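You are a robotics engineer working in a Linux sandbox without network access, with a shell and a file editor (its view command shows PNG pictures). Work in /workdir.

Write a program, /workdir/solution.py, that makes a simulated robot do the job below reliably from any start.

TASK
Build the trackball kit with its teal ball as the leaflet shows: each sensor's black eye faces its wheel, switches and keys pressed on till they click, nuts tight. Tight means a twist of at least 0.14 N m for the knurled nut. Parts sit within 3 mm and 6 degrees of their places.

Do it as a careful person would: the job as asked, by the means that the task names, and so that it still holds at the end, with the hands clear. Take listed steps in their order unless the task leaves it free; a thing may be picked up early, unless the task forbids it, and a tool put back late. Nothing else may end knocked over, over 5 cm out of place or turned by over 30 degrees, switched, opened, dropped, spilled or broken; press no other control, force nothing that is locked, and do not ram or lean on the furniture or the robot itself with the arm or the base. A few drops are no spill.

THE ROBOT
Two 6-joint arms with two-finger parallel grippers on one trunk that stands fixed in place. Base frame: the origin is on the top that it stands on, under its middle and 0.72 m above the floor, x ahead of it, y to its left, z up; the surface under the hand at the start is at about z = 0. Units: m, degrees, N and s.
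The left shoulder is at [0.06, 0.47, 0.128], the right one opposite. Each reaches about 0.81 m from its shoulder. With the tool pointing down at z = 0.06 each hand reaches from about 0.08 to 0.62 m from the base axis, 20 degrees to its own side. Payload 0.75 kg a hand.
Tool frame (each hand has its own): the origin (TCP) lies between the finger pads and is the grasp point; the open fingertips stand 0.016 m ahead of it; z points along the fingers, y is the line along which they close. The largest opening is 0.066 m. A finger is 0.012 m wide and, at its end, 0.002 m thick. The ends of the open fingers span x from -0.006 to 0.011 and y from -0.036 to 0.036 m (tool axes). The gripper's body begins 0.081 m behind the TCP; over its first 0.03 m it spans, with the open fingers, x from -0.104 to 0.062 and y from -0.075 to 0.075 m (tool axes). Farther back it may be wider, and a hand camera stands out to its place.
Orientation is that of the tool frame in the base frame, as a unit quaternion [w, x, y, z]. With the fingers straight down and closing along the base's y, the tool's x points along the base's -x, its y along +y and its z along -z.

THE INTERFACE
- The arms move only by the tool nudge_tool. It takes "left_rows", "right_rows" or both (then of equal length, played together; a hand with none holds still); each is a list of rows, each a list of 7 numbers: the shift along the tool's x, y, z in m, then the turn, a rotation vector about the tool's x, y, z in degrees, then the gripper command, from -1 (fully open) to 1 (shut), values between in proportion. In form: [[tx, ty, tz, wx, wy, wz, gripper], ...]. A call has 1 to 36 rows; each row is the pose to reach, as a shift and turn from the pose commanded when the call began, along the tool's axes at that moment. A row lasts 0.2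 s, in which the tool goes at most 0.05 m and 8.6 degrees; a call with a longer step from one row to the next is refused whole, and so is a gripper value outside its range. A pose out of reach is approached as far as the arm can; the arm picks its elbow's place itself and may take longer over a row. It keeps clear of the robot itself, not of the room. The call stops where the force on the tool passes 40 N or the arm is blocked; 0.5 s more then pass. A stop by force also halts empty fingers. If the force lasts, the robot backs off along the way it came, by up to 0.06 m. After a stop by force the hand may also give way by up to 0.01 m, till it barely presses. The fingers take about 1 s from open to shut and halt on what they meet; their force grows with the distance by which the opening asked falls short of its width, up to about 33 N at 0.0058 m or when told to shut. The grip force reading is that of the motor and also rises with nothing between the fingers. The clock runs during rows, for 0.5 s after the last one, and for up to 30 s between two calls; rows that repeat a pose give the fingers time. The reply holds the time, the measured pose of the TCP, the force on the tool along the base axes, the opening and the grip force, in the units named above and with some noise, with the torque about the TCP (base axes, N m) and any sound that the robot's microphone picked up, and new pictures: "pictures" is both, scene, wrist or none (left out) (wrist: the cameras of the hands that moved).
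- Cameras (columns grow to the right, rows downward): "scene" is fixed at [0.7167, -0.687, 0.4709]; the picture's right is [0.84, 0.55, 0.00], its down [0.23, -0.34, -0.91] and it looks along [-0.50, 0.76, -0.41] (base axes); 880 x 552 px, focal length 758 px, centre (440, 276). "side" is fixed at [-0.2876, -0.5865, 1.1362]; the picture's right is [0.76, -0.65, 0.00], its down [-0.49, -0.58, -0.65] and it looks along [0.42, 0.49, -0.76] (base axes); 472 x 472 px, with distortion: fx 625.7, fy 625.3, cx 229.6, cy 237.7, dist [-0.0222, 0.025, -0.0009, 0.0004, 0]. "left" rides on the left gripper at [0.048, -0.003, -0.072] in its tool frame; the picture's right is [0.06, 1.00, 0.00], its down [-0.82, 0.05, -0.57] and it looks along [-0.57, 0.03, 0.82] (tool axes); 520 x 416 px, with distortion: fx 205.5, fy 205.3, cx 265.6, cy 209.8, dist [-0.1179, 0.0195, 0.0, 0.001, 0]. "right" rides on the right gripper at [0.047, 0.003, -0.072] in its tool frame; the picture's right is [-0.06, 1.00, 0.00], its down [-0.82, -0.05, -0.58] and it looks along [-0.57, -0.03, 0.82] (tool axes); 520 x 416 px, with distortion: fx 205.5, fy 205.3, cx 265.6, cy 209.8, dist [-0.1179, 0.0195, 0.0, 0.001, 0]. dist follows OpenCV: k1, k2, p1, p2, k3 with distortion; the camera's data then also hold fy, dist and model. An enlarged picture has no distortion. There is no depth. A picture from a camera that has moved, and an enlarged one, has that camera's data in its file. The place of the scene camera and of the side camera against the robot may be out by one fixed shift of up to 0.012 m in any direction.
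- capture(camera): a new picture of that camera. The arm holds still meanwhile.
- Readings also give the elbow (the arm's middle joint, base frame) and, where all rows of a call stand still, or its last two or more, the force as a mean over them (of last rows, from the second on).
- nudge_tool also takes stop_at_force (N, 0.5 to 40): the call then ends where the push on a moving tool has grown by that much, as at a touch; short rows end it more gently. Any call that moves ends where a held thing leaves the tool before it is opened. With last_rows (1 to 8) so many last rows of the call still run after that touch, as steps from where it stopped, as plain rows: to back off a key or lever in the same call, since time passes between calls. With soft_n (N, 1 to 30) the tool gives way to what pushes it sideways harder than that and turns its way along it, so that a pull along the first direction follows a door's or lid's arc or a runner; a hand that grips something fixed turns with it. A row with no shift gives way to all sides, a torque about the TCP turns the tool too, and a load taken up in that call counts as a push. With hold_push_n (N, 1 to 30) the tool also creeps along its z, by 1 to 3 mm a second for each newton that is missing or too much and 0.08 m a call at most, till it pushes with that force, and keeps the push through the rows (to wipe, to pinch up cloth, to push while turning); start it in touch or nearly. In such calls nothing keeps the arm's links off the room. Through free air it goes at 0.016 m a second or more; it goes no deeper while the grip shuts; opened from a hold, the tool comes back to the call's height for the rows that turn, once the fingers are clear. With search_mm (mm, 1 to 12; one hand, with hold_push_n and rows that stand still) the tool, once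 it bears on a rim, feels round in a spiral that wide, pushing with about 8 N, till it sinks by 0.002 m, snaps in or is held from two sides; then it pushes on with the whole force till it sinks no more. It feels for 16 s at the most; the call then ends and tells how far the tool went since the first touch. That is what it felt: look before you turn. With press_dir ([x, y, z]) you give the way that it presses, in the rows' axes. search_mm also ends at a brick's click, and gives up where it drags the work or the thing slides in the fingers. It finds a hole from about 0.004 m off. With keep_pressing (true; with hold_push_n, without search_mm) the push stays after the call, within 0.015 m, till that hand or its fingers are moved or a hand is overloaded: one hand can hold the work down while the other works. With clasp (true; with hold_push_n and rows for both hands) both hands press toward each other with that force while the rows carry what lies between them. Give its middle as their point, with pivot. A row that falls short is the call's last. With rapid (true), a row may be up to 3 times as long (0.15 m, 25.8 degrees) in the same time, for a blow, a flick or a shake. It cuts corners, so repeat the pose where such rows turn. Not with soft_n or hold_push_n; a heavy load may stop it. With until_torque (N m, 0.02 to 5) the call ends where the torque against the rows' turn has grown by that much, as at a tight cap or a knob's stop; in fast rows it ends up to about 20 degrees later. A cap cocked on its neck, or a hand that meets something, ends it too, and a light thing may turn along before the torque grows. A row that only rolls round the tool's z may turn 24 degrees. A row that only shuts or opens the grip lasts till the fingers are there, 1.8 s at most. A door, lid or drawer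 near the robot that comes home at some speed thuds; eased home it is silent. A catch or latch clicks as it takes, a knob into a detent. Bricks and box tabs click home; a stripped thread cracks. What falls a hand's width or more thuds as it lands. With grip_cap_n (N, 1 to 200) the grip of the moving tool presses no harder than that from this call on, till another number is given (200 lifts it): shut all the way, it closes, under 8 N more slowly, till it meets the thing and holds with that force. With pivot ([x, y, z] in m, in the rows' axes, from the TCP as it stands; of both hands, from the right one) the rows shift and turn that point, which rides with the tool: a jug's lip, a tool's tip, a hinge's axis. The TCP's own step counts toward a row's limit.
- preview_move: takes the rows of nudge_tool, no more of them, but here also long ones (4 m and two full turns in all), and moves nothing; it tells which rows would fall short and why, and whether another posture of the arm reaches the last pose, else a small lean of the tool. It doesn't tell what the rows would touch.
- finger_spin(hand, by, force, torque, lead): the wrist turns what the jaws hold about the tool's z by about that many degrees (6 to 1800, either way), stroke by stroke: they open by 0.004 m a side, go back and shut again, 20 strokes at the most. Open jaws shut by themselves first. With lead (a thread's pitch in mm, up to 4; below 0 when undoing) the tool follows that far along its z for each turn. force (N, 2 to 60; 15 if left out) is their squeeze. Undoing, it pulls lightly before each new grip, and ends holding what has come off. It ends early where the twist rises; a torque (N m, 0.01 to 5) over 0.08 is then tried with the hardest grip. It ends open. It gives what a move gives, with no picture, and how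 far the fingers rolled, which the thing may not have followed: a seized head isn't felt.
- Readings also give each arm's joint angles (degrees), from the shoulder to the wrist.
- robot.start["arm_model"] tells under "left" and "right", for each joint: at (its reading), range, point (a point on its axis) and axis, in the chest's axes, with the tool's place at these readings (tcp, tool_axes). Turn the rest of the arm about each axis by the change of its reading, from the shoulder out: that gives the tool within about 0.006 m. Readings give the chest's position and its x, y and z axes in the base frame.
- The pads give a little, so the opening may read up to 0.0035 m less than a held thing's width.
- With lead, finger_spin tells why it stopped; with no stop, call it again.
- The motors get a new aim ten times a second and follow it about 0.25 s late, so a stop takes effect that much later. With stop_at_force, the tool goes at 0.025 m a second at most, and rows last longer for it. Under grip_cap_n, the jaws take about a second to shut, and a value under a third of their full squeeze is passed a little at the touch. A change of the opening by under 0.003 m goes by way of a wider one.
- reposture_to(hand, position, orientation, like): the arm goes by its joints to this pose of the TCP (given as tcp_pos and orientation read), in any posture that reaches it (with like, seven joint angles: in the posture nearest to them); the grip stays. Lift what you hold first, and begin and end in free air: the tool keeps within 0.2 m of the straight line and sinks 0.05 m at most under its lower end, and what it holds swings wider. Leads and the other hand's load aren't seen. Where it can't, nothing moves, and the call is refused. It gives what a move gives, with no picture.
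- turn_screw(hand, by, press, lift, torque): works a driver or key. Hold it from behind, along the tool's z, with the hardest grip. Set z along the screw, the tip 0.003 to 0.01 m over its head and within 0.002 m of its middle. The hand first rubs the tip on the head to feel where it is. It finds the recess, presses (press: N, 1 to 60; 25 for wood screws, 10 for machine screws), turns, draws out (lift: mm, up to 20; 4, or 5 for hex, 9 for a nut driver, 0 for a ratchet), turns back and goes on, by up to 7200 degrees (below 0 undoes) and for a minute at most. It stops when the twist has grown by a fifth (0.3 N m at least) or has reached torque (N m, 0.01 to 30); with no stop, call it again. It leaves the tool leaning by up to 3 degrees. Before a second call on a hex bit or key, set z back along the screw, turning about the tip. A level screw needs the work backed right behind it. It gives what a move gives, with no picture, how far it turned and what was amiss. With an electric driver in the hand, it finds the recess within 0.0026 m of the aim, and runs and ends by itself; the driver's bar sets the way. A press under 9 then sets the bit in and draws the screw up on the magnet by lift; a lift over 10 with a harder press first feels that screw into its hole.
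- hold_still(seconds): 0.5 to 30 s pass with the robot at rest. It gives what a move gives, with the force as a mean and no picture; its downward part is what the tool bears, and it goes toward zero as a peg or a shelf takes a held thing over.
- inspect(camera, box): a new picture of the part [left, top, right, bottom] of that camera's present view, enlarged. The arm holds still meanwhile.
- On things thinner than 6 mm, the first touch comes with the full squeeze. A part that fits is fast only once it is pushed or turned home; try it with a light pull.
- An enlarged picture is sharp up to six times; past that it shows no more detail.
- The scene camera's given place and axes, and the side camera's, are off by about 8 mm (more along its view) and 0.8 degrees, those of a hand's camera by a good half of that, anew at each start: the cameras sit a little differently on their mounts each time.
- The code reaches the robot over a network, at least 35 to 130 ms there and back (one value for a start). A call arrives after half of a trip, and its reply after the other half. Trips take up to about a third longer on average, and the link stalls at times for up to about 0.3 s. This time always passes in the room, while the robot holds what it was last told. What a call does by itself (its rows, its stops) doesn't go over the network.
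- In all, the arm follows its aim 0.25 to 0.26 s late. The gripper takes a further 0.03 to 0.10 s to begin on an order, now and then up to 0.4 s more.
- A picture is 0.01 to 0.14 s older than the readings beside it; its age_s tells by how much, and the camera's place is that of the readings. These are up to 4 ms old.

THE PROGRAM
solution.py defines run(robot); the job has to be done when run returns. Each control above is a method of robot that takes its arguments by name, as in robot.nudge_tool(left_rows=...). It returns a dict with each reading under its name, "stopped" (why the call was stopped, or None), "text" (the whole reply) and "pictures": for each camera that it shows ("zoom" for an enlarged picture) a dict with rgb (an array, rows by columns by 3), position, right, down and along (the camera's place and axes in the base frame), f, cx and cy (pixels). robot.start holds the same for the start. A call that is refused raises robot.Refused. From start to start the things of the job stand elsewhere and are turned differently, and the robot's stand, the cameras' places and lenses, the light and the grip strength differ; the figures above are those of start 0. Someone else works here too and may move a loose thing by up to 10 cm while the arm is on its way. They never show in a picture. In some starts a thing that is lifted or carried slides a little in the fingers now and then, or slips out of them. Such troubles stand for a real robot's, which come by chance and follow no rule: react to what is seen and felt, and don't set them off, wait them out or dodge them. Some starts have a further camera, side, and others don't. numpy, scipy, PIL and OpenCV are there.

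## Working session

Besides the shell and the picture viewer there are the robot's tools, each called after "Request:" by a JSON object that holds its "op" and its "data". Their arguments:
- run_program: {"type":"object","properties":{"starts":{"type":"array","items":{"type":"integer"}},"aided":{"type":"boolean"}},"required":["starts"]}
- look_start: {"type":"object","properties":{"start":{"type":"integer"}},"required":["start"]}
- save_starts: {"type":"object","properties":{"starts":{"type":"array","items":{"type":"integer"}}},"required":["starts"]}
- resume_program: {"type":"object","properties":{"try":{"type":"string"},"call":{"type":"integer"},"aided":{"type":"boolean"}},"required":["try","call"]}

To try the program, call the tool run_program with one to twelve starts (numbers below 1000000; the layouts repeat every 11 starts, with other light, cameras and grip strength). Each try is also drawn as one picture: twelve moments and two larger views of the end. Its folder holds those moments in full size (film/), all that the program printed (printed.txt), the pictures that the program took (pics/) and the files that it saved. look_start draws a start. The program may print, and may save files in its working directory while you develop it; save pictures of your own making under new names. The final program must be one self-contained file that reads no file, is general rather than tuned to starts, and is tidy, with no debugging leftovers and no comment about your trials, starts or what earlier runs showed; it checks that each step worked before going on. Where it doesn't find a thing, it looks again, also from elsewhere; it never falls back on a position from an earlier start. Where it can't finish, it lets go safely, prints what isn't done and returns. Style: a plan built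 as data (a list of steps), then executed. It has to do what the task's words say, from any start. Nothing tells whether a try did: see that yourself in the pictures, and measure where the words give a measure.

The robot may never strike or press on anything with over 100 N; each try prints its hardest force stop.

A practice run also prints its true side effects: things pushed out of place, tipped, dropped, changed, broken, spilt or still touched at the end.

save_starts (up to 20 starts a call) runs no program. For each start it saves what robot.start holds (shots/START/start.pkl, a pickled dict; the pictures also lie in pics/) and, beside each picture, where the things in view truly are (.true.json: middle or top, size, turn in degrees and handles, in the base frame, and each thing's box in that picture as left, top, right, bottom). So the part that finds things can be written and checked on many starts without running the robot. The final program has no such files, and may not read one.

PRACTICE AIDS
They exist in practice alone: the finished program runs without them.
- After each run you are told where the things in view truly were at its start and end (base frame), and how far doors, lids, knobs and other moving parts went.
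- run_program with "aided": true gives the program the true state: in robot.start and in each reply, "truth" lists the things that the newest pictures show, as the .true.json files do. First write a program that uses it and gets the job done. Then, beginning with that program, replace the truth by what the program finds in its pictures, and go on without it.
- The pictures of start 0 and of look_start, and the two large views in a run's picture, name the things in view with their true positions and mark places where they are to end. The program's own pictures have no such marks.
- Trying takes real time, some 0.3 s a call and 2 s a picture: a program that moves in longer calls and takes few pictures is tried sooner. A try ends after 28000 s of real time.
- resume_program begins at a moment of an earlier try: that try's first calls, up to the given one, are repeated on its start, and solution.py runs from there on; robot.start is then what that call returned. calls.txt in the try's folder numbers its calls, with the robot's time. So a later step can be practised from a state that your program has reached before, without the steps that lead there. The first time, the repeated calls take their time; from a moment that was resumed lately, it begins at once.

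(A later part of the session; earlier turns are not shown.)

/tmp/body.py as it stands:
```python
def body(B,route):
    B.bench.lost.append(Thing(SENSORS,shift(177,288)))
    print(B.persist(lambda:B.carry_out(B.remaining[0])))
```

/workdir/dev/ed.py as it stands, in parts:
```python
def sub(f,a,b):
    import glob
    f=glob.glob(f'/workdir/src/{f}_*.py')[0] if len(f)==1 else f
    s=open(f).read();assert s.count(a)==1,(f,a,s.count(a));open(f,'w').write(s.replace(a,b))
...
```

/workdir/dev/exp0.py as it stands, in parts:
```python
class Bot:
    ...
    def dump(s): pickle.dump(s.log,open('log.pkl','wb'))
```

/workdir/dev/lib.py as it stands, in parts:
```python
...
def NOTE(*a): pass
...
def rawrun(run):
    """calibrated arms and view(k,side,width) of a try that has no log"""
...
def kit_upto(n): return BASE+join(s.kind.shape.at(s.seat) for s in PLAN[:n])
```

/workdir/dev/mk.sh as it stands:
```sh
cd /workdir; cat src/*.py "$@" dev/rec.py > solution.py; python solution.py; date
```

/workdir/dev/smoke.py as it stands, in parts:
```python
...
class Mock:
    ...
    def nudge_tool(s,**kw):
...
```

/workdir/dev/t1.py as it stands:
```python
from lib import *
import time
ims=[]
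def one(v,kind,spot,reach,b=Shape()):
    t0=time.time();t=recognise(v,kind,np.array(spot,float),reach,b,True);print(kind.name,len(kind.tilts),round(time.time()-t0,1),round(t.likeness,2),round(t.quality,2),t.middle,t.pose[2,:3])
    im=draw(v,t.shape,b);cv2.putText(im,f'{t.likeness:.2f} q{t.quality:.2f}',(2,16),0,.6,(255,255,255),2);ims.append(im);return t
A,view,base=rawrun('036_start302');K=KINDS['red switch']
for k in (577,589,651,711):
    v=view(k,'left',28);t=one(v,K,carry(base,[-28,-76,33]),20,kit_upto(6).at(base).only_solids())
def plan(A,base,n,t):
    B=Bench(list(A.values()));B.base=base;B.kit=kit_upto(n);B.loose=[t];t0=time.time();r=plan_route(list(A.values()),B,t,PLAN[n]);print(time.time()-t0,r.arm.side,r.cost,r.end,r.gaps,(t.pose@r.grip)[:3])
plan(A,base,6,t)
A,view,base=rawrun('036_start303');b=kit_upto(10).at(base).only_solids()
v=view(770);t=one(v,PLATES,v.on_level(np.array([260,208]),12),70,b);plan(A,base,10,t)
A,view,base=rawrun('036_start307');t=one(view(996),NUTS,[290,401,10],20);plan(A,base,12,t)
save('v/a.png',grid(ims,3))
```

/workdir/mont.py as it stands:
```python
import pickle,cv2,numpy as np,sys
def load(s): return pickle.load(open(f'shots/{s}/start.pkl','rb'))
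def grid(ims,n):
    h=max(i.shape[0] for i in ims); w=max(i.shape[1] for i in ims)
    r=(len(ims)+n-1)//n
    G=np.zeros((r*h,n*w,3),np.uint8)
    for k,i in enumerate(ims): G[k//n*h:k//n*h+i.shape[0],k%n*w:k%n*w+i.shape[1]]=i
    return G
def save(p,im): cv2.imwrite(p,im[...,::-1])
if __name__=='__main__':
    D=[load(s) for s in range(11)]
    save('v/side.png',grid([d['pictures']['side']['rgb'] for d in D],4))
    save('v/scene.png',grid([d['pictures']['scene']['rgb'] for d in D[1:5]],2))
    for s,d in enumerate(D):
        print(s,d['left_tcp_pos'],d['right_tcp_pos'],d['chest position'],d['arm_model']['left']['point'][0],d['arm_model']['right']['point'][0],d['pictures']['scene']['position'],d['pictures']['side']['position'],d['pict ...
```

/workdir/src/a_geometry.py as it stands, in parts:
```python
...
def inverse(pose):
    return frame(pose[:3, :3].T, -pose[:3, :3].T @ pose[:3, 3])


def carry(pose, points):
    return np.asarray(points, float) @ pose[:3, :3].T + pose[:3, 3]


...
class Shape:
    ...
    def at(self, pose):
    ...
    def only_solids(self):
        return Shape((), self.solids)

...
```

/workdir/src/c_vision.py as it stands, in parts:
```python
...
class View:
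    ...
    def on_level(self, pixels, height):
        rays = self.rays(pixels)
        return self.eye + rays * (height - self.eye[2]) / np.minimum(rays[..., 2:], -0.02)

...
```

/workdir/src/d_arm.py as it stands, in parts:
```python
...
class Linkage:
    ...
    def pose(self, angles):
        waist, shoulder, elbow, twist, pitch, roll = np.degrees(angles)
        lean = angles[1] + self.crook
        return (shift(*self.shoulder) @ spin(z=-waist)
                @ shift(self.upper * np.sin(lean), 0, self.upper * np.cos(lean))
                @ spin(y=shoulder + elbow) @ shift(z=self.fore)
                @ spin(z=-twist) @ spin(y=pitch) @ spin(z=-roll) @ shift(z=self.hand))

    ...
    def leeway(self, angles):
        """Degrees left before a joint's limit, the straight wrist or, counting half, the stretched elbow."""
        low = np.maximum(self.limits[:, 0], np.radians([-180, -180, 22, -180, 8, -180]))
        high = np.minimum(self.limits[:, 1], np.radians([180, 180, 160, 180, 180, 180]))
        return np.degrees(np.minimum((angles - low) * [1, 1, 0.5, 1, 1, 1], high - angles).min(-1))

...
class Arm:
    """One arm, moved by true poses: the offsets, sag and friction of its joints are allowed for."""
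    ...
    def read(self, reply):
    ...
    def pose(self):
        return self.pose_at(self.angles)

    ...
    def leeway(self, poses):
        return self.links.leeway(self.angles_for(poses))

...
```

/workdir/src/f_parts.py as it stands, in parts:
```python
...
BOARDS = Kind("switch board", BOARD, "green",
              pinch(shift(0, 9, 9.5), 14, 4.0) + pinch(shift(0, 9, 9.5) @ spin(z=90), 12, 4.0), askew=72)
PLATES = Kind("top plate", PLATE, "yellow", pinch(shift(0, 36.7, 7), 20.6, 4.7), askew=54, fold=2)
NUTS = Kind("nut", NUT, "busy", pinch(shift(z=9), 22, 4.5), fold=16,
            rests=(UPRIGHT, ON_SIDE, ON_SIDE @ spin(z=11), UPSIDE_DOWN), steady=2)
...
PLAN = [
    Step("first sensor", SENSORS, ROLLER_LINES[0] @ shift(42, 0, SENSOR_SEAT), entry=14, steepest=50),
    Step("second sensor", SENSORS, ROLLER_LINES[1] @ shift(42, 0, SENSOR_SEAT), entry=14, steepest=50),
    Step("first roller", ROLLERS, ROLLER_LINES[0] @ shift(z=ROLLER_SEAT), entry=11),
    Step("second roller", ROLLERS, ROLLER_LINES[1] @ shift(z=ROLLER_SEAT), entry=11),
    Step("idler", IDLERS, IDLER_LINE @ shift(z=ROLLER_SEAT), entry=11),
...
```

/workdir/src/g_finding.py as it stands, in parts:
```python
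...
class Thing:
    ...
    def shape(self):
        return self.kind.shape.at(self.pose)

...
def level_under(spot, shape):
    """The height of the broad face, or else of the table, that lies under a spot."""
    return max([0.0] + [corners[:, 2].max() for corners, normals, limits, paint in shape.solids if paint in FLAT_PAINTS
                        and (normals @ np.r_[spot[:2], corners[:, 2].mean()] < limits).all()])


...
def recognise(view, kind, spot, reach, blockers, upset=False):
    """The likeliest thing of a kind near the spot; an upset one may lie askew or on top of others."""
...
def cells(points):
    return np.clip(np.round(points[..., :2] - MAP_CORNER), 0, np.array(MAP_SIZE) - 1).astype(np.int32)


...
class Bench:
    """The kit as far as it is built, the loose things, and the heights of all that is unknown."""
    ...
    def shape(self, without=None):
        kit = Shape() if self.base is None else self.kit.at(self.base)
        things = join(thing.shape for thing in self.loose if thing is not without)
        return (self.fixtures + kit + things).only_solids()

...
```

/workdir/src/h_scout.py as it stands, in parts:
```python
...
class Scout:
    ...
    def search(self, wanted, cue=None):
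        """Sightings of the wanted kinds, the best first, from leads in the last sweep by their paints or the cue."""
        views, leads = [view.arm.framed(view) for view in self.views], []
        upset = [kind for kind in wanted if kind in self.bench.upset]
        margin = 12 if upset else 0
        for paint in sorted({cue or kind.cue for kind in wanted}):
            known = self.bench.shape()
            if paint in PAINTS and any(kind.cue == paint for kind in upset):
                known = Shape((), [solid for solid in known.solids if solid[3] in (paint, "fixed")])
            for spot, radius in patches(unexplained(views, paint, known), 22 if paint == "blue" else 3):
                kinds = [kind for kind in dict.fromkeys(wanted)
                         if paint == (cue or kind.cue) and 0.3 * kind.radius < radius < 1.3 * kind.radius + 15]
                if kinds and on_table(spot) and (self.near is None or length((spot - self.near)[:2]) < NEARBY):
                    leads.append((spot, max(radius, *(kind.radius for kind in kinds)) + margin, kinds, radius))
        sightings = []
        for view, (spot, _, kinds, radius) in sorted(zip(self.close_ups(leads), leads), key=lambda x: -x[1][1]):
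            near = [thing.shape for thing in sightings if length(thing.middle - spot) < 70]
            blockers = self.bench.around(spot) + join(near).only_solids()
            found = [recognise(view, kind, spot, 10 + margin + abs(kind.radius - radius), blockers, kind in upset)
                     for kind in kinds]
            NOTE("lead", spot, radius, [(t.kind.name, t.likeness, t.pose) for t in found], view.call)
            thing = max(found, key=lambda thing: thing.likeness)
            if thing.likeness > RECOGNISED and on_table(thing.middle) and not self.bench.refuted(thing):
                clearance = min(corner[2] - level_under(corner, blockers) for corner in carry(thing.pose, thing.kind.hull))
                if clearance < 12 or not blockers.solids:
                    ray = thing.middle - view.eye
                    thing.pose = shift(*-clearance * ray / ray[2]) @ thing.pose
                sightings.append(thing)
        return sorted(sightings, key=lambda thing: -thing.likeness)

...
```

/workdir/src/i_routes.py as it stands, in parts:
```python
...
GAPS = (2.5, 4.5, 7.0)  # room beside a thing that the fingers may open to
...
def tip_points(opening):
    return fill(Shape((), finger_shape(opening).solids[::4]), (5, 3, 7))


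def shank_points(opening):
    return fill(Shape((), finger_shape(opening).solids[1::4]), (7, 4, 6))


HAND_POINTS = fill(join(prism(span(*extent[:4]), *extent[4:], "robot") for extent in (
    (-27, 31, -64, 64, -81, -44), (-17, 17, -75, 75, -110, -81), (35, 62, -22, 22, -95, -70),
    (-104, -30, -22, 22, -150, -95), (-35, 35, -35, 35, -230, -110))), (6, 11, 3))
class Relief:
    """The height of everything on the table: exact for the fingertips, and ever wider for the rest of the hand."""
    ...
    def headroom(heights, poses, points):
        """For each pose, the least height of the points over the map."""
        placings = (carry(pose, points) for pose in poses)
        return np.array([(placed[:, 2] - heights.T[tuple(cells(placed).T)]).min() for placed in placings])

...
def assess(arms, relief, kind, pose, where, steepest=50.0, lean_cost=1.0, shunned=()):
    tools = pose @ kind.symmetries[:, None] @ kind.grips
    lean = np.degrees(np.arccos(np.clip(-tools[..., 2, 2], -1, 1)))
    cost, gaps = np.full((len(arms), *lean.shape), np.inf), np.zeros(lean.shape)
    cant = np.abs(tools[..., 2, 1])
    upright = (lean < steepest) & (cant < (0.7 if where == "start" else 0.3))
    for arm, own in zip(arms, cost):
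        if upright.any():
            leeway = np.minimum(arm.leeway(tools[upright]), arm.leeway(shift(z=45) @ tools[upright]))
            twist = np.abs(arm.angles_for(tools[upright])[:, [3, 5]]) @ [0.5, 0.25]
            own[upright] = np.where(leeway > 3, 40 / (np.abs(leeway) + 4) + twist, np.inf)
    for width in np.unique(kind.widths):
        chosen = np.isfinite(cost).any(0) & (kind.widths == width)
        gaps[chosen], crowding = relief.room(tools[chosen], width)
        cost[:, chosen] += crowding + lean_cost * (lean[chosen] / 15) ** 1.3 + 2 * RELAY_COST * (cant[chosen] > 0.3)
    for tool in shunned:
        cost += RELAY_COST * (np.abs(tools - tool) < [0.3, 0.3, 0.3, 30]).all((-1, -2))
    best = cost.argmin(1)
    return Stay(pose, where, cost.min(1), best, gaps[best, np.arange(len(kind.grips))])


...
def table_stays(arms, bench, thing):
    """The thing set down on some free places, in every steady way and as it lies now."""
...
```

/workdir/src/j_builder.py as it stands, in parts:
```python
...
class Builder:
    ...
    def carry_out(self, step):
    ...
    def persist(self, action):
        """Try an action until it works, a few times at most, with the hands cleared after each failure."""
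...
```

```bash
cd /workdir/dev; cat lib.py; cat rec.py; cat > t2.py <<'E'
from lib import *
import time,pickle
A,view,base=rawrun('036_start303');b=kit_upto(10).at(base).only_solids()
v=view(770);t=recognise(v,PLATES,v.on_level(np.array([260,208]),12),70,b,True)
pickle.dump((t.pose,base),open('lean.pkl','wb'))
print(np.round(inverse(base)@t.pose,2))
B=Bench(list(A.values()));B.base=base;B.kit=kit_upto(10);B.loose=[t]
rel=Relief(B.shape(),B.clutter)
kind=PLATES
tools=t.pose@kind.symmetries[:,None]@kind.grips
lean=np.degrees(np.arccos(np.clip(-tools[...,2,2],-1,1)));cant=np.abs(tools[...,2,1])
for idx in np.argwhere((lean<50)&(cant<0.7)):
    T=tools[tuple(idx)][None]
    print(idx,round(lean[tuple(idx)]),round(cant[tuple(idx)],2),[round(float(a.leeway(T)[0])) for a in A.values()],'hand',rel.headroom(rel.padded,T,HAND_POINTS).round(1),[(rel.headroom(rel.exact,T,tip_points(20.6+2*g)).round(1),rel.headroom(rel.exact,T,shank_points(20.6+2*g)).round(1)) for g in GAPS])
E
python3 t2.py
```

```text
import sys,glob,pickle,os
sys.path.insert(0,'/workdir')
for _f in sorted(glob.glob('/workdir/src/*.py')): exec(compile(open(_f).read(),_f,'exec'))
from mont import grid,save,load
np.set_printoptions(suppress=True,linewidth=200,precision=2)
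def campose(p):
    R=np.array([p['right'],p['down'],p['along']]).T;u,_,v=np.linalg.svd(R)
    return frame(u@v,np.array(p['position'])*1e3)
def draw(view,shape,blockers=Shape(),im=None,col=(255,0,255),s=1):
    im=cv2.resize(view.photo.rgb,None,fx=s,fy=s,interpolation=cv2.INTER_CUBIC) if im is None else im
    for u in edge_samples(view,shape,blockers,most=3000)[1]:
        x,y=np.round((u+.5)*s-.5).astype(int);im[y,x]=col
    return im
def bundle(make,P,items,free,dev,rounds=(4,3,2,1.5,1.1,1.1),sig=2.0,verbose=False):
    """items: list of [[(view,arg,blockers)],pose,prior]"""
    P=dict(P);P0=dict(P)
    for sg in rounds:
        n=len(free);H=np.eye(n)/sig**2;g=np.array([(P0[k]-P[k])/sig**2 for k in free]);C={}
        def get(arg):
            if arg not in C:
                mk=(lambda P:make(P)) if arg is None else (lambda P:make(P,arg))
                S=mk(P);C[arg]=S,np.array([(mk({**P,k:P[k]+.01}).edges[:,:6]-S.edges[:,:6])/.01 for k in free])
            return C[arg]
        qs=[]
        for it in items:
            f=refine([(v,get(a)[0],b) for v,a,b in it[0]],it[1],dev,prior=it[2],blurs=(sg*1.5,sg));it[1]=f.pose;qs.append(f.quality)
            A=[];B=[];w=[];r=[]
            for v,a,b in it[0]:
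                S,D=get(a);Sp=S.at(f.pose);W=Sp.edges[:,13].copy();Sp.edges[:,13]=np.arange(len(W))
                pts,pix,nor,idx=edge_samples(v,Sp,b,most=2000);idx=idx.astype(int)
                if len(pts)<9: continue
                e=Sp.edges[idx];t=(np.linalg.norm(pts-e[:,:3],axis=1)/np.linalg.norm(e[:,3:6]-e[:,:3],axis=1))[None,:,None]
                d=(D[:,idx,:3]*(1-t)+D[:,idx,3:]*t)@f.pose[:3,:3].T
                J=pixel_rates(v,pts,nor,f.pose[:3,3]);fo,tr=match_edges(*edge_profiles(v,pix,nor,int(3*sg+3)),np.zeros(len(pts)),sg)
                A.append(J);B.append((d*J[None,:,:3]).sum(2).T);w.append(tr*W[idx]*.1);r.append(fo)
            if not A: continue
            A,B,w,r=map(np.concatenate,(A,B,w,r));St=np.diag(dev**-2.)
            Haa=np.linalg.inv(A.T*w@A+St);Hab=A.T*w@B
            H+=B.T*w@B-Hab.T@Haa@Hab;g+=B.T*w@r-Hab.T@Haa@(A.T*w@r-St@twist_between(it[2],f.pose))
        d=np.linalg.solve(H,g)
        for k,x in zip(free,d): P[k]+=x
        if verbose: print(sg,'q',np.round(np.mean(qs),3),np.round(min(qs),2),'step',np.round(abs(d).max(),2))
    sd=np.sqrt(np.diag(np.linalg.inv(H)))
    print('q',np.round(np.mean(qs),2),np.round(min(qs),2),{k:round(float(v),2) for k,v in P.items()},'loose',{k:round(float(s),2) for k,s in zip(free,sd) if s>.15})
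    return P
import json
View.rgb=property(lambda s:s.photo.rgb)
def loadrun(run):
    d=run if os.path.isdir(run) else f'/workdir/runs/{run}'
    st,log,notes=pickle.load(open(d+'/log.pkl','rb'));return d,st,log,notes
def runpics(d,log):
    """index of call -> picture with rgb loader"""
    files=sorted(f for f in glob.glob(d+'/pics/*_zoom.png'));files.sort(key=lambda f:int(os.path.basename(f).split('_')[0]))
    idx=[i for i,l in enumerate(log) if l[0]=='inspect']
    files=files[len(files)-len(idx):]
    return dict(zip(idx,files))
def getpic(log,files,i):
    p=dict(log[i][2]['pictures']['zoom']);p['rgb']=cv2.imread(files[i])[...,::-1].copy();return p
def plot(curves,w=300,h=260,title=''):
    im=np.full((h,w,3),255,np.uint8);P=np.vstack([np.c_[x,y] for x,y in curves]);lo,hi=P.min(0),P.max(0)
    cols=[(220,0,0),(0,150,0),(0,0,255),(200,140,0),(160,0,200),(0,170,190),(0,0,0)]
    for k,(x,y) in enumerate(curves):
        p=(np.c_[x,y]-lo)/np.maximum(hi-lo,1e-9)*[w-20,-(h-35)]+[10,h-10];cv2.polylines(im,[np.int32(p)],False,cols[k%7],1,cv2.LINE_AA)
    cv2.putText(im,f'{title} y {lo[1]:.2f}..{hi[1]:.2f}',(4,14),0,.45,(0,0,0));cv2.rectangle(im,(0,0),(w-1,h-1),(0,0,0));return im
class Rb: pass
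def replay(run):
    """arms and a function giving the view of call i"""
    d,st,log,notes=loadrun(run);F=runpics(d,log);r=Rb();r.start=st;A={h:Arm(r,h,[]) for h in('left','right')}
    def view(i):
        a=A[log[i][1]['camera']];a.read(next((log[j][2] for j in range(i,-1,-1) if 'left_tcp_pos' in log[j][2]),st));return a.framed(View(getpic(log,F,i),a))
    return A,view,st,log,notes
D57=np.array([1,1,1,57.3,57.3,57.3])
def NOTE(*a): pass
TN={'trackball base':'base','slotted roller':'slotted roller','idler roller':'idler','wheel sensor':'sensor','top plate':'top plate','thumb wheel ring':'ring','resin ball':'teal ball','switch board':'switch board','wrist rest':'wrist rest','knurled nut':'nut','key switch':'switch','key cap':'key'}
KINDS={k.name:k for k in [s.kind for s in PLAN]+[BASES,RACKS]}
def calibrated(run):
    A,view,st,log,notes=replay(run);c=[n for n in notes if n[1]=='calib'][-1]
    for a,x in zip(A.values(),c[4]): a.offsets,a.stand,a.mount,a.table_tone=x
    return A,view,st,log,notes,c[3]
def rawrun(run):
    """calibrated arms and view(k,side,width) of a try that has no log"""
    d=f'/workdir/runs/{run}';n=int(run.split('start')[1]);r=Rb();r.start=pickle.load(open(f'/workdir/shots/{n}/start.pkl','rb'))
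    A={h:Arm(r,h,[]) for h in('left','right')};M={h:a.mount for h,a in A.items()}
    def view(k,h='left',w=66):
        a=A[h];p=json.load(open(f'{d}/pics/{k:03d}_zoom.json'));p['rgb']=cv2.imread(f'{d}/pics/{k:03d}_zoom.png')[...,::-1].copy()
        a.angles=a.links.solve(camera_pose(p)@inverse(M[h]));a.width=w;return a.framed(View(p,a))
    K=sorted(int(os.path.basename(f).split('_')[0]) for f in glob.glob(d+'/pics/*_zoom.png'));cf=f'/workdir/dev/cal_{run}.pkl'
    if not os.path.exists(cf):
        for j,h in enumerate(A): set_mount(A[h],[view(k,h,w) for k,w in zip(K[3*j:],(6,30,66))])
        for h,ks in (('left',K[6:14]),('right',K[14:20])): A[h].table_tone=np.median([tones(view(k,h).photo)[:330:4,::4].copy() for k in ks],axis=(0,1,2))
        t=[t for f in glob.glob(f'/workdir/shots/{n}/pics/*.true.json') for t in (lambda j:j if isinstance(j,list) else j['things'])(json.load(open(f))) if 'base' in t['name']][0]
        base=shift(*np.array(t['centre'][:2])*1e3)@spin(z=t['yaw'])@shift(y=46.5);views=[];spot=carry(base,[0,-25,20])
        i=next(i for i in range(20,40) if all(length(view(k).project(spot)-[260,208])<120 for k in K[i:i+12]) and length(view(K[i+12]).project(spot)-[260,208])>120)
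        views=[view(k,'left' if j<6 else 'right') for j,k in enumerate(K[i:i+12])]
        for dev in (spread(20,20,10,3,3,4),spread(4,4,4,1,1,1)):
            P=[v.arm.framed(v) for v in views];F=[refine([(v,BASE,Shape())],track(v,BASE,base,dev).pose,spread(20,20,20,5,5,5),blurs=(1.6,1.1)) for v in P]
            print([round(f.quality,2) for f in F]);base=adjust_arms(list(A.values()),[(v,f) for v,f in zip(P,F) if f.quality>WELL_SEEN],base)
        pickle.dump((base,[(a.offsets,a.stand,a.mount,a.table_tone) for a in A.values()]),open(cf,'wb'))
    base,c=pickle.load(open(cf,'rb'))
    for a,x in zip(A.values(),c): a.offsets,a.stand,a.mount,a.table_tone=x
    return A,view,base
def kit_upto(n): return BASE+join(s.kind.shape.at(s.seat) for s in PLAN[:n])


import pickle, time, traceback
class Recorder:
    def __init__(s,robot): s._r=robot; s.start=robot.start; s.Refused=robot.Refused; s.log=[]; s.notes=[]
    def __getattr__(s,name):
        def call(**kw):
            r=getattr(s._r,name)(**kw)
            s.log.append((name,kw,{k:(v if k!='pictures' else {c:{a:b for a,b in p.items() if a!='rgb'} for c,p in v.items()}) for k,v in r.items()}))
            return r
        return call
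    def note(s,*a): s.notes.append((len(s.log),)+a)
def NOTE(*a): REC.note(*a)
_vi=View.__init__
def _vinit(s,*a): _vi(s,*a);s.call=len(REC.log)-1
View.__init__=_vinit
_run=run
def run(robot):
    global REC
    REC=Recorder(robot);t0=time.process_time()
    try: _run(REC)
    except Exception: print(traceback.format_exc()[-250:])
    finally:
        st={k:(v if k!='pictures' else {c:{a:b for a,b in p.items() if a!='rgb'} for c,p in v.items()}) for k,v in robot.start.items()}
        import resource;REC.note('cpu',round(time.process_time()-t0),resource.getrusage(0).ru_maxrss//1024)
        pickle.dump((st,REC.log,REC.notes),open('log.pkl','wb'))
[[-0.98  0.16 -0.11  3.48]
 [-0.2  -0.83  0.53 55.82]
 [-0.    0.54  0.84 25.85]
 [ 0.    0.    0.    1.  ]]
[0 0] 32 0.54 [18, -6] hand [44.8] [(array([-13.9]), array([26.2])), (array([-15.3]), array([26.4])), (array([-15.3]), array([26.4]))]
[0 1] 35 0.54 [11, -6] hand [36.9] [(array([-14.3]), array([20.4])), (array([-15.8]), array([20.7])), (array([-16.5]), array([20.6]))]
[0 2] 43 0.54 [22, 6] hand [24.1] [(array([-13.7]), array([7.2])), (array([-16.6]), array([7.2])), (array([-17.1]), array([7.1]))]
[ 0 22] 43 0.54 [12, -11] hand [25.4] [(array([-14.]), array([9.6])), (array([-16.9]), array([9.7])), (array([-17.7]), array([15.2]))]
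[ 0 23] 35 0.54 [20, -6] hand [37.6] [(array([-13.9]), array([21.8])), (array([-16.2]), array([21.7])), (array([-16.9]), array([21.6]))]
[ 0 24] 32 0.54 [18, -6] hand [44.8] [(array([-14.]), array([26.1])), (array([-15.2]), array([26.5])), (array([-15.4]), array([26.5]))]
[ 0 25] 35 0.54 [34, -6] hand [37.2] [(array([-13.7]), array([20.4])), (array([-16.2]), array([20.9])), (array([-16.5]), array([20.9]))]
[ 0 26] 43 0.54 [35, -11] hand [24.3] [(array([-14.3]), array([7.1])), (array([-17.]), array([7.2])), (array([-17.1]), array([7.4]))]
[ 0 46] 43 0.54 [22, 4] hand [25.5] [(array([-14.7]), array([9.7])), (array([-16.8]), array([14.8])), (array([-17.6]), array([15.3]))]
[ 0 47] 35 0.54 [11, -6] hand [37.8] [(array([-13.3]), array([21.8])), (array([-16.]), array([21.6])), (array([-16.6]), array([21.7]))]
[1 0] 32 0.54 [10, -6] hand [18.4] [(array([-9.5]), array([18.5])), (array([-9.4]), array([17.4])), (array([-1.9]), array([16.1]))]
[1 1] 35 0.54 [29, -6] hand [10.4] [(array([-10.6]), array([14.5])), (array([-10.5]), array([13.4])), (array([-2.8]), array([12.1]))]
[1 2] 43 0.54 [43, -7] hand [-0.3] [(array([-11.2]), array([7.7])), (array([-11.3]), array([7.2])), (array([-3.3]), array([6.8]))]
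[ 1 22] 43 0.54 [12, -6] hand [0.3] [(array([-11.7]), array([9.8])), (array([-11.9]), array([9.6])), (array([-11.9]), array([8.4]))]
[ 1 23] 35 0.54 [0, -6] hand [10.7] [(array([-10.8]), array([15.3])), (array([-10.7]), array([14.2])), (array([-3.]), array([12.9]))]
[ 1 24] 32 0.54 [9, -6] hand [18.4] [(array([-9.4]), array([18.5])), (array([-9.5]), array([17.4])), (array([-1.9]), array([16.1]))]
[ 1 25] 35 0.54 [0, -6] hand [10.2] [(array([-10.4]), array([14.4])), (array([-10.5]), array([13.3])), (array([-2.8]), array([12.]))]
[ 1 26] 43 0.54 [18, -6] hand [-0.6] [(array([-11.2]), array([7.4])), (array([-11.3]), array([7.3])), (array([-3.3]), array([6.7]))]
[ 1 46] 43 0.54 [-2, -7] hand [0.5] [(array([-11.8]), array([9.6])), (array([-11.9]), array([9.6])), (array([-3.7]), array([8.5]))]
[ 1 47] 35 0.54 [2, -6] hand [10.9] [(array([-11.]), array([15.3])), (array([-10.8]), array([14.3])), (array([-3.]), array([12.9]))]
```

```bash
cd /workdir/dev; cat ed.py; cat > e1.py <<'E'
from ed import *
sub('i','''    for width in np.unique(kind.widths):
        chosen = np.isfinite(cost).any(0) & (kind.widths == width)
''','''    overhang = 3 * np.round(4 * cant) * (where == "start" and not kind.axle)  # of a tilted thing, over the lower finger
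    widths = kind.widths + 2 * overhang
    for width in np.unique(widths[upright]):
        chosen = np.isfinite(cost).any(0) & (widths == width)
''')
sub('i','''best, gaps[best, np.arange(len(kind.grips))])''','''best, (gaps + overhang)[best, np.arange(len(kind.grips))])''')
sub('h','''                clearance = min(corner[2] - level_under(corner, blockers) for corner in carry(thing.pose, thing.kind.hull))
''','''                corners = carry(thing.pose, thing.kind.hull)
                clearance = min(corner[2] - level_under(corner, blockers) for corner in corners)
''')
E
python3 e1.py; python3 t1.py; cat pl.py | head -30; cat smoke.py | head -60
```

```text
def sub(f,a,b):
    import glob
    f=glob.glob(f'/workdir/src/{f}_*.py')[0] if len(f)==1 else f
    s=open(f).read();assert s.count(a)==1,(f,a,s.count(a));open(f,'w').write(s.replace(a,b))
def cut(f,a,b,new):
    import glob
    f=glob.glob(f'/workdir/src/{f}_*.py')[0] if len(f)==1 else f
    s=open(f).read();assert s.count(a)==1,(f,a,s.count(a));i=s.index(a);j=s.index(b,i+1) if b else len(s);open(f,'w').write(s[:i]+new+s[j:])
red switch 37 0.7 0.63 0.8 [267.09  12.73  25.34] [0.03 1.   0.  ]
red switch 37 0.6 0.58 0.78 [262.05  12.34  32.05] [-0.  1.  0.]
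red switch 37 0.6 0.53 0.77 [262.45  12.56  33.32] [0.01 1.   0.07]
red switch 37 0.6 0.57 0.79 [262.75  12.15  33.52] [0.01 1.   0.08]
1.873077392578125 left 47.052725066667136 table (np.float64(7.0), np.float64(7.0)) [[  0.     1.     0.01 262.61]
 [  1.    -0.    -0.08   9.96]
 [ -0.08   0.01  -1.    47.25]]
top plate 20 12.5 0.58 0.75 [299.25  65.27  32.18] [-0.    0.54  0.84]
0.8492186069488525 left inf seat (np.float64(6.0), np.float64(7.0)) [[  0.97   0.19   0.12 301.97]
 [  0.23  -0.82  -0.52  40.03]
 [  0.     0.54  -0.84  60.96]]
nut 16 2.5 0.45 0.59 [286.9  404.99   3.49] [-0.    1.   -0.04]
1.8676073551177979 left 37.79350963655501 table (np.float64(7.0), np.float64(7.0)) [[  0.61   0.44  -0.66 294.  ]
 [  0.3   -0.9   -0.33 408.51]
 [ -0.74   0.    -0.68  13.42]]
from lib import *
import time
def truth_bench(st):
    r=Rb();r.start=st;arms=[Arm(r,h,[]) for h in('left','right')];b=Bench(arms);sw=['red switch','yellow switch']
    for t in st['truth']:
        nm=TN[t['name']];nm=sw.pop() if nm=='switch' else 'red key' if nm=='key' else nm;k=KINDS[nm]
        P=shift(*np.array(t['centre'])*1e3)@spin(z=t['yaw'])@spin(x=t['tilt'] if nm=='sensor' else 0)@shift(*-k.middle)
        if nm=='base': P[2,3]=0;b.base=P
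        else: b.loose.append(Thing(k,P))
        if nm=='idler': b.loose.append(Thing(RACKS,P@shift(0,-40,-32)))
    return arms,b
if __name__=='__main__':
  for s in map(int,sys.argv[1:]):
    arms,b=truth_bench(loadrun(f'011_start{s}')[1]);print('---',s,end=' ')
    for step in PLAN:
        th=[t for t in b.loose if t.kind is step.kind]
        if th:
            th=th[0];print('|',step.name.split()[-1],end=' ')
            for leg in range(5):
                t0=time.time()
                try: r=plan_route(arms,b,th,step)
                except Setback: print('NONE',end=' ');break
                ln=lambda T:round(np.degrees(np.arccos(np.clip(-(T@r.grip)[2,2],-1,1))))
                print(f'{r.arm.side[0]}{r.cost:.0f}'+(f' t{ln(th.pose)}/{ln(r.target)}' if ln(th.pose)+ln(r.target) else '')+(f' g{r.gaps[0]:.0f}/{r.gaps[1]:.0f}' if min(r.gaps)<7 else '')+(f' w{r.width}' if step.kind is SENSORS else '')+(f' >{r.target[:2,3].round()} {time.time()-t0:.1f}s' +r.end if r.end!='seat' else ''),end=' ')
                th.pose=r.target
                if r.end=='seat': break
            b.loose.remove(th)
        b.kit=b.kit+step.kind.shape.at(step.seat)
    print()
# runs the builder against a kinematic mock with faked vision and random mishaps, to catch slips in the code
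import lib,random,io,contextlib,collections
from pl import *
seed=int(sys.argv[1]);rnd=random.Random(seed);P=float(sys.argv[2]) if len(sys.argv)>2 else .02
st=loadrun(f'011_start{100+seed%11}')[1]
for h in('left','right'): st['pictures'][h]['rgb']=np.zeros((416,520,3),np.uint8)
class Mock:
    class Refused(Exception): pass
    def __init__(s):
        s.start=st;s.r=dict(st);s.L={h:Arm(s,h,[]) for h in('left','right')};s.C={h:a.links.pose(a.angles+a.lead) for h,a in s.L.items()};s.n=0
    def nudge_tool(s,**kw):
        h='left' if 'left_rows' in kw else 'right';rows=np.array(kw[h+'_rows']);assert 1<=len(rows)<=36 and np.isfinite(rows).all();s.n+=1
        F=[np.eye(4)]+[frame(rotation(np.radians(r[3:6])),r[:3]*1e3) for r in rows]
        for a,b in itertools.pairwise(F):
            t=twist_between(a,b);assert length(t[:3])<50 and np.degrees(length(t[3:]))<(24 if length(t[:5])<1e-6 else 8.6),t
        s.C[h]=s.C[h]@F[-1];L=s.L[h].links;q=L.solve(s.C[h]);T=L.pose(q-L.sag(q));r=s.r=dict(s.r);x,y,z,w=Rotation.from_matrix(T[:3,:3]).as_quat()
        r[h+'_tcp_pos']=T[:3,3]/1e3;r[h+'_orientation']=[w,x,y,z];wd=(1-rows[-1,6])*33
        r[h+'_gripper_width']=(wd if wd>0 else W[0]-1*(W[0]!=22)-2*(W[0]==22) if rnd.random()>P/10 else 0)/1e3;r['heard']='snap' if rnd.random()<.03 else ''
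        r['stopped']='torque' if 'until_torque' in kw and rnd.random()<.6 else None;r[h+'_ft_torque']=[0,0,.4*(wd==0)*rnd.random()];r['text']=''
        return r
    def inspect(s,camera,box): return {'pictures':{'zoom':dict(rgb=np.zeros((52,65,3),np.uint8),f=50,cx=32,cy=26)}}
W=[0];B=Builder(Mock());tb=truth_bench(st)[1];tb.loose.append(Thing(KINDS['yellow key'],shift(200,-300)))
def ff(pose,shape=None): return Fit(pose,.9 if rnd.random()>(.7 if shape is IDLER_FORKS else P) else .1,.8,100)
lib.track=lambda v,sh,pose,*a,**k:ff(pose);lib.refine=lambda s,pose,*a,**k:ff(pose,s[0][1]);lib.paint_agreement=lambda *a:.9
lib.recognise=lambda v,k,*a:Thing(k,np.eye(4))
_pr=lib.plan_route
def pr(*a):
    r=_pr(*a);W[0]=r.width
    if r.cost==np.inf: print(a[3].name,a[2].middle,[(t.kind.name,t.middle.round()) for t in a[1].loose],file=sys.stderr)
    return r
lib.plan_route=pr
for a in B.arms: a.table_tone=np.zeros(3)
def survey(): B.bench.base=tb.base;B.bench.loose=list(tb.loose)
B.survey=survey;home=[(t.kind,t.pose) for t in tb.loose];_s=B.scout.search
B.scout.search=lambda w,cue=None:_s(w,cue)+[Thing(k,p,.8) for k,p in home if k in w]
o=io.StringIO()
with contextlib.redirect_stdout(o): left=B.build()
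print(seed,B.robot.n,'left',len(left),[l[9:45] for l in o.getvalue().split('\n')][:14])
```

```bash
cd /workdir/dev; cat > t2.py <<'E'
from lib import *
import time,pickle
A,view,base=rawrun('036_start303')
pose,base=pickle.load(open('lean.pkl','rb'));t=Thing(PLATES,pose)
B=Bench(list(A.values()));B.base=base;B.kit=kit_upto(10);B.loose=[t]
rel=Relief(B.shape(),B.clutter)
kind=PLATES
tools=t.pose@kind.symmetries[:,None]@kind.grips
for idx in ((0,0),(1,0)):
    T=tools[tuple(idx)][None]
    for g in (2.5,4.5,7,8.5,10.5,13):
        P=carry(T[0],tip_points(20.6+2*g));h=P[:,2]-rel.exact.T[tuple(cells(P).T)];i=h.argmin()
        print(idx,g,h[i].round(1),carry(inverse(t.pose),P[i]),carry(inverse(base),P[i]))
s=assess(list(A.values()),rel,kind,t.pose,'start');print(s.cost.min(1))
for s in table_stays(list(A.values()),B,t): print(s.cost.min(1),end='')
E
python3 t2.py
```

```text
(0, 0) 2.5 -13.9 [ 2.   22.47  2.3 ] [ 4.97 38.03 39.83]
(0, 0) 4.5 -15.3 [-3.   20.47  2.3 ] [ 9.54 40.67 38.77]
(0, 0) 7 -15.3 [-5.5  18.72  2.3 ] [11.71 42.61 37.83]
(0, 0) 8.5 -15.3 [ 4.5  17.22  2.3 ] [ 1.65 41.89 37.01]
(0, 0) 10.5 20.0 [ 4.5  14.47  2.3 ] [ 1.2  44.17 35.53]
(0, 0) 13 18.7 [ 4.5  11.97  2.3 ] [ 0.79 46.24 34.19]
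(1, 0) 2.5 -9.5 [ -4.5  -50.93   2.3 ] [ -0.75 100.09   0.5 ]
(1, 0) 4.5 -9.4 [ -4.5  -52.18   2.3 ] [ -0.96 101.12  -0.17]
(1, 0) 7 -1.9 [  5.5  -55.43   2.3 ] [-11.3  101.85  -1.93]
(1, 0) 8.5 -2.7 [  5.5  -56.93   2.3 ] [-11.55 103.09  -2.74]
(1, 0) 10.5 -3.8 [  5.5  -58.93   2.3 ] [-11.87 104.74  -3.81]
(1, 0) 13 -5.2 [  5.5  -61.43   2.3 ] [-12.29 106.81  -5.15]
[inf inf]
[ inf 1.28][4.54 1.17][3.85 1.07][4.59 1.04][3.85 1.1 ][4.33 1.2 ][1.22 5.88][1.23 3.81][1.12 3.5 ][1.04 3.74][1.01 3.55][1.11 4.2 ][1.18  inf][1.3 inf][1.19  inf][1.12  inf][1.05  inf][1.09  inf][ inf 1.08][ inf 0.96][ inf 1.03][ inf 1.14][ inf 1.25][ inf 1.19][1.06  inf][1.22  inf][1.27  inf][1.11  inf][0.94  inf][0.9 inf]
```

```bash
cd /workdir/dev; sed -i 's/overhang = 3 \* np.round(4 \* cant)/overhang = 3 * np.round(6 * cant)/' ../src/i_routes.py; python3 t2.py | tail -2 | cut -c1-100; python3 pl.py 100 101 102 103 104 105 106 107 108 109 110 > /tmp/pl_new.txt; cat /tmp/pl_new.txt | cut -c1-520; nproc
```

```text
[22.54   inf]
[ inf 1.28][4.54 1.17][3.85 1.07][4.59 1.04][3.85 1.1 ][4.33 1.2 ][1.22 5.88][1.23 3.81][1.12 3.5 ][
--- 100 | sensor l59 t45/45 w18 >[146.  99.] 6.0stable l35 t45/45 w18 | sensor r4 w18 | roller l5 | roller l3 | idler l4 | board r3 | switch r3 | switch l3 | key l3 | plate l4 | nut l3 | nut l15 >[136.   0.] 1.4stable r3 | ring l3 | ball r5 | rest r13 t15/15 
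--- 101 | sensor l11 t15/15 w18 | sensor l4 w18 | roller l6 | roller l5 g7/4 | idler l4 | board r3 | switch r3 | switch r2 | key r3 | plate l4 | nut l3 | nut r4 | ring l3 | ball r3 | rest r13 t15/15 
--- 102 | sensor r4 g7/4 w15 | sensor l3 w18 | roller l4 | roller l4 g7/4 | idler l4 | board r3 | switch r3 | switch l4 | key r3 | plate l3 | nut l2 | nut r5 | ring l3 | ball r4 | rest r14 t15/15 
--- 103 | sensor l5 g7/4 w15 | sensor l3 w18 | roller l3 | roller l3 | idler l3 | board l3 | switch l4 | switch r5 | key r12 t15/15 | plate l3 | nut l2 | nut l5 | ring l3 | ball r14 >[143. -19.] 0.8stable l3 | rest r14 t15/15 
--- 104 | sensor l12 t15/15 w18 | sensor l11 t15/15 w18 | roller l7 | roller l4 | idler l5 | board r3 | switch l3 | switch r4 | key l2 | plate l4 | nut l4 | nut l15 >[126.   0.] 1.3stable r3 | ring l4 | ball r3 | rest r13 t15/15 
--- 105 | sensor l4 g7/4 w15 | sensor l3 w18 | roller l3 | roller l3 | idler l3 | board r3 | switch r2 | switch r20 t30/30 >[ 360. -194.] 1.5stable r2 | key l10 t15/15 | plate l4 | nut l3 | nut l6 | ring l3 | ball r4 | rest r13 t15/15 
--- 106 | sensor r5 g7/4 w15 | sensor l3 w18 | roller l7 | roller l5 g7/4 | idler l5 | board r3 | switch r4 | switch r3 | key r5 | plate l4 | nut l6 | nut l21 t30/30 >[162.   0.] 1.5stable r3 | ring l4 | ball r10 t15/15 | rest r14 t15/15 
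--- 107 | sensor l17 w15 >[130.  44.] 4.5stable r4 g7/4 w15 | sensor l3 w18 | roller l10 t0/15 | roller l5 g7/4 | idler l6 | board r3 | switch r10 t15/15 | switch r2 | key r3 | plate l4 | nut l3 | nut l14 >[135.   0.] 1.5stable r3 | ring l4 | ball r4 | rest r14 t15/15 
--- 108 | sensor l6 g7/4 w15 | sensor l3 w18 | roller l5 | roller l4 | idler l3 | board l5 | switch l2 | switch l3 | key l3 | plate l3 | nut l21 t15/15 >[388. 245.] 1.4stable l6 | nut l3 | ring l3 | ball r10 t15/15 | rest r24 >[164. -33.] 0.7stable l13 t15/15 
--- 109 | sensor l14 t15/15 w18 | sensor l5 w18 | roller l10 t0/15 | roller l4 | idler l10 t15/15 | board r3 | switch l3 | switch r3 | key r3 | plate l4 | nut l3 | nut r19 t30/30 >[ 354. -216.] 1.4stable r2 | ring l4 | ball r4 | rest r13 t15/15 
--- 110 | sensor r5 g7/4 w15 | sensor l11 t15/15 w18 | roller l4 | roller l4 | idler l3 | board r3 | switch l2 | switch r3 | key l2 | plate l3 | nut l3 | nut l5 | ring l3 | ball r10 t15/15 | rest r14 t15/15 
2
```

```bash
cd /workdir/dev; sed 's#/workdir/src/#/workdir/old/src_034/#' lib.py > /tmp/lib_old.py; mkdir -p /tmp/o; cp /tmp/lib_old.py /tmp/o/lib.py; cp pl.py /tmp/o/; (cd /tmp/o; python3 pl.py 100 101 102 103 104 105 106 107 108 109 110 > /tmp/pl_old.txt); diff <(sed 's/[0-9.]*stable//g; s/|/\n/g' /tmp/pl_old.txt) <(sed 's/[0-9.]*stable//g; s/|/\n/g' /tmp/pl_new.txt)
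```

```text
61c61
<  nut l6 
---
>  nut l5 
108c108
<  nut l5 
---
>  nut l6 
155c155
<  plate l5 
---
>  plate l4 
```

```bash
cd /workdir/dev; (for s in 1 2 3; do timeout 500 python3 smoke.py $s 0.03; done) 2>&1 | tail -20 & (for s in 4 5 6; do timeout 500 python3 smoke.py $s 0.05; done) 2>&1 | tail -20; wait
```

```text
1 751 left 0 ['the sensor is not where it was seen', 'the sensor is not where it was seen', 'the fingers caught a fork beside the', 'the red switch has not clicked home', 'the yellow switch has not clicked ho', 'the red key has not clicked home', 'the base is not where it was seen', 'the nut is not where it was seen', 'the teal ball is not where it was se', '']
2 771 left 0 ['the slotted roller is not where it w', 'the idler is not where it was seen', 'the idler is not where it was seen', 'the fingers caught a fork beside the', 'the red switch has not clicked home', 'the red key has not clicked home', 'the yellow key is not where it was s', 'the nut is not where it was seen', 'the base is not where it was seen', '']
3 731 left 0 ['the sensor is not where it was seen', 'the sensor is not where it was seen', 'the fingers caught a fork beside the', 'the fingers caught a fork beside the', 'the fingers caught a fork beside the', 'the base is not where it was seen', 'the fingers caught a fork beside the', 'the fingers caught a fork beside the', 'the fingers caught a fork beside the', 'the red key has not clicked home', '']
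4 771 left 0 ['the base is not where it was seen', 'the sensor is not where it was seen', 'the sensor is not where it was seen', 'the sensor is not where it was seen', 'the fingers caught a fork beside the', 'the base is not where it was seen', 'the idler is not where it was seen', 'the base is not where it was seen', 'the red switch is not where it was s', 'the nut is not where it was seen', 'the base is not where it was seen', 'the base is not where it was seen', '']
5 768 left 0 ['the sensor is not where it was seen', 'the first sensor has turned too far ', 'the sensor is not where it was seen', 'the fingers caught a fork beside the', 'the base is not where it was seen', 'the yellow switch has not clicked ho', 'the yellow switch is not where it wa', 'the yellow key is not where it was s', 'the base is not where it was seen', 'the base is not where it was seen', '']
6 712 left 0 ['the base is not where it was seen', 'the sensor is not where it was seen', 'the base is not where it was seen', 'the sensor is not where it was seen', 'the slotted roller is not where it w', 'the base is not where it was seen', 'the base is not where it was seen', 'the yellow switch is not where it wa', 'the base is not where it was seen', '']
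```

```bash
cd /workdir/dev; cat > stress.py <<'E'


import random
class TimeUp(Exception): pass
DROP = dict(left=0, armed=False, done=False)
_play, _travel = Arm.play, Builder.travel
def play(self, rows, last_aim, **options):
    if not (DROP['armed'] and self is DROP['arm'] and len(rows) > 4):
        return _play(self, rows, last_aim, **options)
    DROP['armed'] = False; DROP['left'] -= 1
    k = RND.randrange(len(rows)) if RND.random() < .8 else len(rows) - 1
    rows = [np.r_[row, self.grip].tolist() for row in rows]
    rows += [list(rows[-1]) for _ in range(min(36 - len(rows), max(0, k + 8 - len(rows))))]
    k = min(k, len(rows) - 6)
    for row in rows[k:k + 3]: row[6] = 1 - 2 * (self.width + 7) / 66
    NOTE('info', 'DROP', DROP['name'], k, len(rows))
    self.read(self.robot.nudge_tool(**{self.side + "_rows": rows}, **options))
    self.lead = last_aim - self.angles
    return self.reply
def travel(self, target):
    if self.arm.reply['time'] > 1450 and not self.load: raise TimeUp()
    DROP.update(armed=bool(self.load) and DROP['left'] > 0, arm=self.arm)
    _travel(self, target)
    DROP['armed'] = False
Arm.play, Builder.travel = play, travel
def build(self):
    global RND
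    RND = random.Random(int(self.robot.start['pictures']['left']['rgb'].sum()))
    late = RND.random() < .62
    if late:
        PLAN[:] = [PLAN[k] for k in (10, 11, 12, 13, 15, 5, 6, 7, 8, 9, 0, 1, 2, 3, 4, 14)]
        for s in PLAN: s.finish = s.finish.replace('tighten', '')
        self.remaining = list(PLAN)
    failed = []
    try:
        if self.persist(self.survey):
            while len(self.remaining) > 6:
                step = self.remaining[0]
                DROP.update(left=2 if step.kind in (PLATES, NUTS) else 1, name=step.name)
                NOTE('info', 'STEP', step.name)
                if not self.persist(lambda: self.carry_out(step)):
                    failed.append(step); print('FAILED', step.name); NOTE('info', 'FAILED', step.name); self.seat = None
                    if step.kind is PLATES: del self.remaining[1:4]
                    if step.kind is BOARDS: break
                self.remaining.pop(0)
    except TimeUp:
        print('time up at', self.remaining[0].name)
    return failed
Builder.build = build
E
sh mk.sh dev/stress.py; cat lg.py; cat pm.py; cat res.py
```

```text
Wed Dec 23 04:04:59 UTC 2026
from lib import *
np.set_printoptions(precision=1)
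def f(x): return ' '.join(f'{v:.1f}' for v in np.ravel(x))
def show(run,only=None,kinds=None):
    d,st,log,notes=loadrun(run);cur='';last=''
    for n in notes:
        k=n[1]
        if k=='route': cur=n[2]
        if only and not any(o in cur for o in only): continue
        if kinds and k not in kinds: continue
        if k=='route': s=f'\n== {n[2]} {n[3]} c{n[4]:.0f} w{n[5]} g{f(n[6])} {"" if n[7] else "RELAY "+f(n[9][:2,3])}'
        elif k=='measure': s=f'meas {n[3]:.2f} z{n[4][2,3]:.1f} [{f(n[5]*D57)}]'
        elif k=='grasp': s=f'grasp [{f(n[2]*D57)}]'
        elif k=='shut': s=f'shut {n[2]:.1f}'
        elif k=='load': s=f'load {n[3]:.2f} [{f(n[5]*D57)}]'
        elif k=='kit': s=f'kit {n[2]:.2f} [{f(n[4]*D57)}]'
        elif k=='sink': s=f'{"sink " if last!=k else ""}p{n[2]:.0f}({f(n[3][:3])})'
        elif k=='press': s=f'press {n[2]} {f(n[3][:3,3])} {"CLICK" if "click" in n[4] else ""} F{f(log[n[0]-1][2][[q for q in log[n[0]-1][1] if "rows" in q][0][:-4]+"force"])}'
        elif k=='seated': s=f'SEATED [{f(n[3]*D57)}]'
        elif k=='spin': s='spin '+n[2].split('left_tcp')[0][:330].replace('\n',' ')+f(n[3][:3,3])
        elif k in('setback','cpu','info'): s=k.upper()+' '+' '.join(x if isinstance(x,str) else f(x) for x in n[2:])
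        else: continue
        print((s if k=='sink' and last==k else f'{s} @{n[0]}' if k in('route','setback','load','measure') else s),end='; ');last=k
    print()
if __name__=='__main__': show(sys.argv[1],sys.argv[2].split(',') if len(sys.argv)>2 and sys.argv[2] else None,sys.argv[3].split(',') if len(sys.argv)>3 else None)
from lib import *
# pm.py run:call ... : pictures with the fit noted right after them, from several runs
ims=[];C={}
for a in sys.argv[2:]:
    run,c=a.split(':');run=f'{sys.argv[1]}_start{run}'
    if run not in C: C[run]=calibrated(run)
    A,view,st,log,notes,base=C[run]
    if c[0]=='s': c=[n[0] for n in notes if n[1]=='setback'][int(c[1:])]
    c=int(c)
    while log[c-1][0]!='inspect': c-=1
    v=view(c-1);im=v.rgb.copy()
    for n in notes:
        if n[0]==c and n[1] in('measure','load'): draw(v,KINDS[n[2]].shape.at(n[4]),im=im)
        if n[0]==c and n[1]=='kit': draw(v,(BASE+join(s.kind.shape.at(s.seat) for s in PLAN[:n[5]])).at(n[3]),im=im)
        if n[1]=='lead' and n[5]==c-1: k,l,p=max(n[4],key=lambda x:x[1]);draw(v,KINDS[k].shape.at(p),im=im)
    cv2.putText(im,f'{run[-3:]}:{c}',(2,16),0,.6,(255,255,255),2);ims.append(im)
save('v/a.png',grid(ims,3 if len(ims)!=4 else 2))
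from lib import *
# res.py RUN CALL body.py : solution.py that restores the state at that call and runs body(B)
run,c=sys.argv[1],int(sys.argv[2])
A,view,st,log,notes,base=calibrated(run);N=[n for n in notes if n[0]<=c];S={}
for h,a in A.items():
    a.read(st);L=a.links;cmd=L.pose(a.angles+L.sag(a.angles));g=-1
    for l in log[:c]:
        if l[0]!='nudge_tool': continue
        a.read(l[2]);r=l[1].get(h+'_rows');last=l[2]
        if r: cmd=cmd@frame(rotation(np.radians(r[-1][3:6])),np.array(r[-1][:3])*1e3);g=r[-1][6]
        if l[2].get('stopped'): cmd=L.pose(a.angles+L.sag(a.angles))
    S[h]=dict(offsets=a.offsets,stand=a.stand,mount=a.mount,table_tone=a.table_tone,lead=L.solve(cmd)-a.angles,grip=g)
S['start']={k:v for k,v in st.items() if k!='text'};S['last']={k:v for k,v in last.items() if k not in('text','pictures')};S['base']=base
S['loose']=[n for n in N if n[1]=='loose'][-1][2];S['route']=[n for n in N if n[1]=='route'][-1]
S['load']=[n for n in N if n[1]=='load'][-1:];S['kit']=[n[3] for n in N if n[1]=='kit'][-1:]
open('/tmp/res_part.py','w').write(f'''
import pickle
S=pickle.loads({pickle.dumps(S)!r})
def run(robot):
    robot.start=S['start']
    for p in robot.start['pictures'].values(): p['rgb']=np.zeros((416,520,3),np.uint8)
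    B=Builder(robot)
    for a in B.arms: a.read(S['last']);a.__dict__.update(S[a.side])
    NOTE('calib',0,S['base'],[(a.offsets,a.stand,a.mount,a.table_tone) for a in B.arms]);robot.start={{**robot.start,**S['last']}}
    B.bench.base=levelled((S['kit'] or [S['base']])[0]);K={{k.name:k for k in [s.kind for s in PLAN]+[RACKS]}}
    B.bench.loose=[Thing(K[k],p,l) for k,l,p in S['loose']];r=S['route']
    while B.remaining[0].name!=r[2]:
        s=B.remaining.pop(0);B.bench.kit+=s.kind.shape.at(s.seat)
    B.bench.loose=[t for t in B.bench.loose if t.kind is RACKS or t.kind in [s.kind for s in B.remaining[1:]]]
    B.arm=B.arms[r[3]=='right'];route=Route(B.arm,r[8],r[5],r[6],r[9],r[7],r[4])
    body(B,route)
'''+open(sys.argv[3]).read())
os.system('sh mk.sh /tmp/res_part.py')
```

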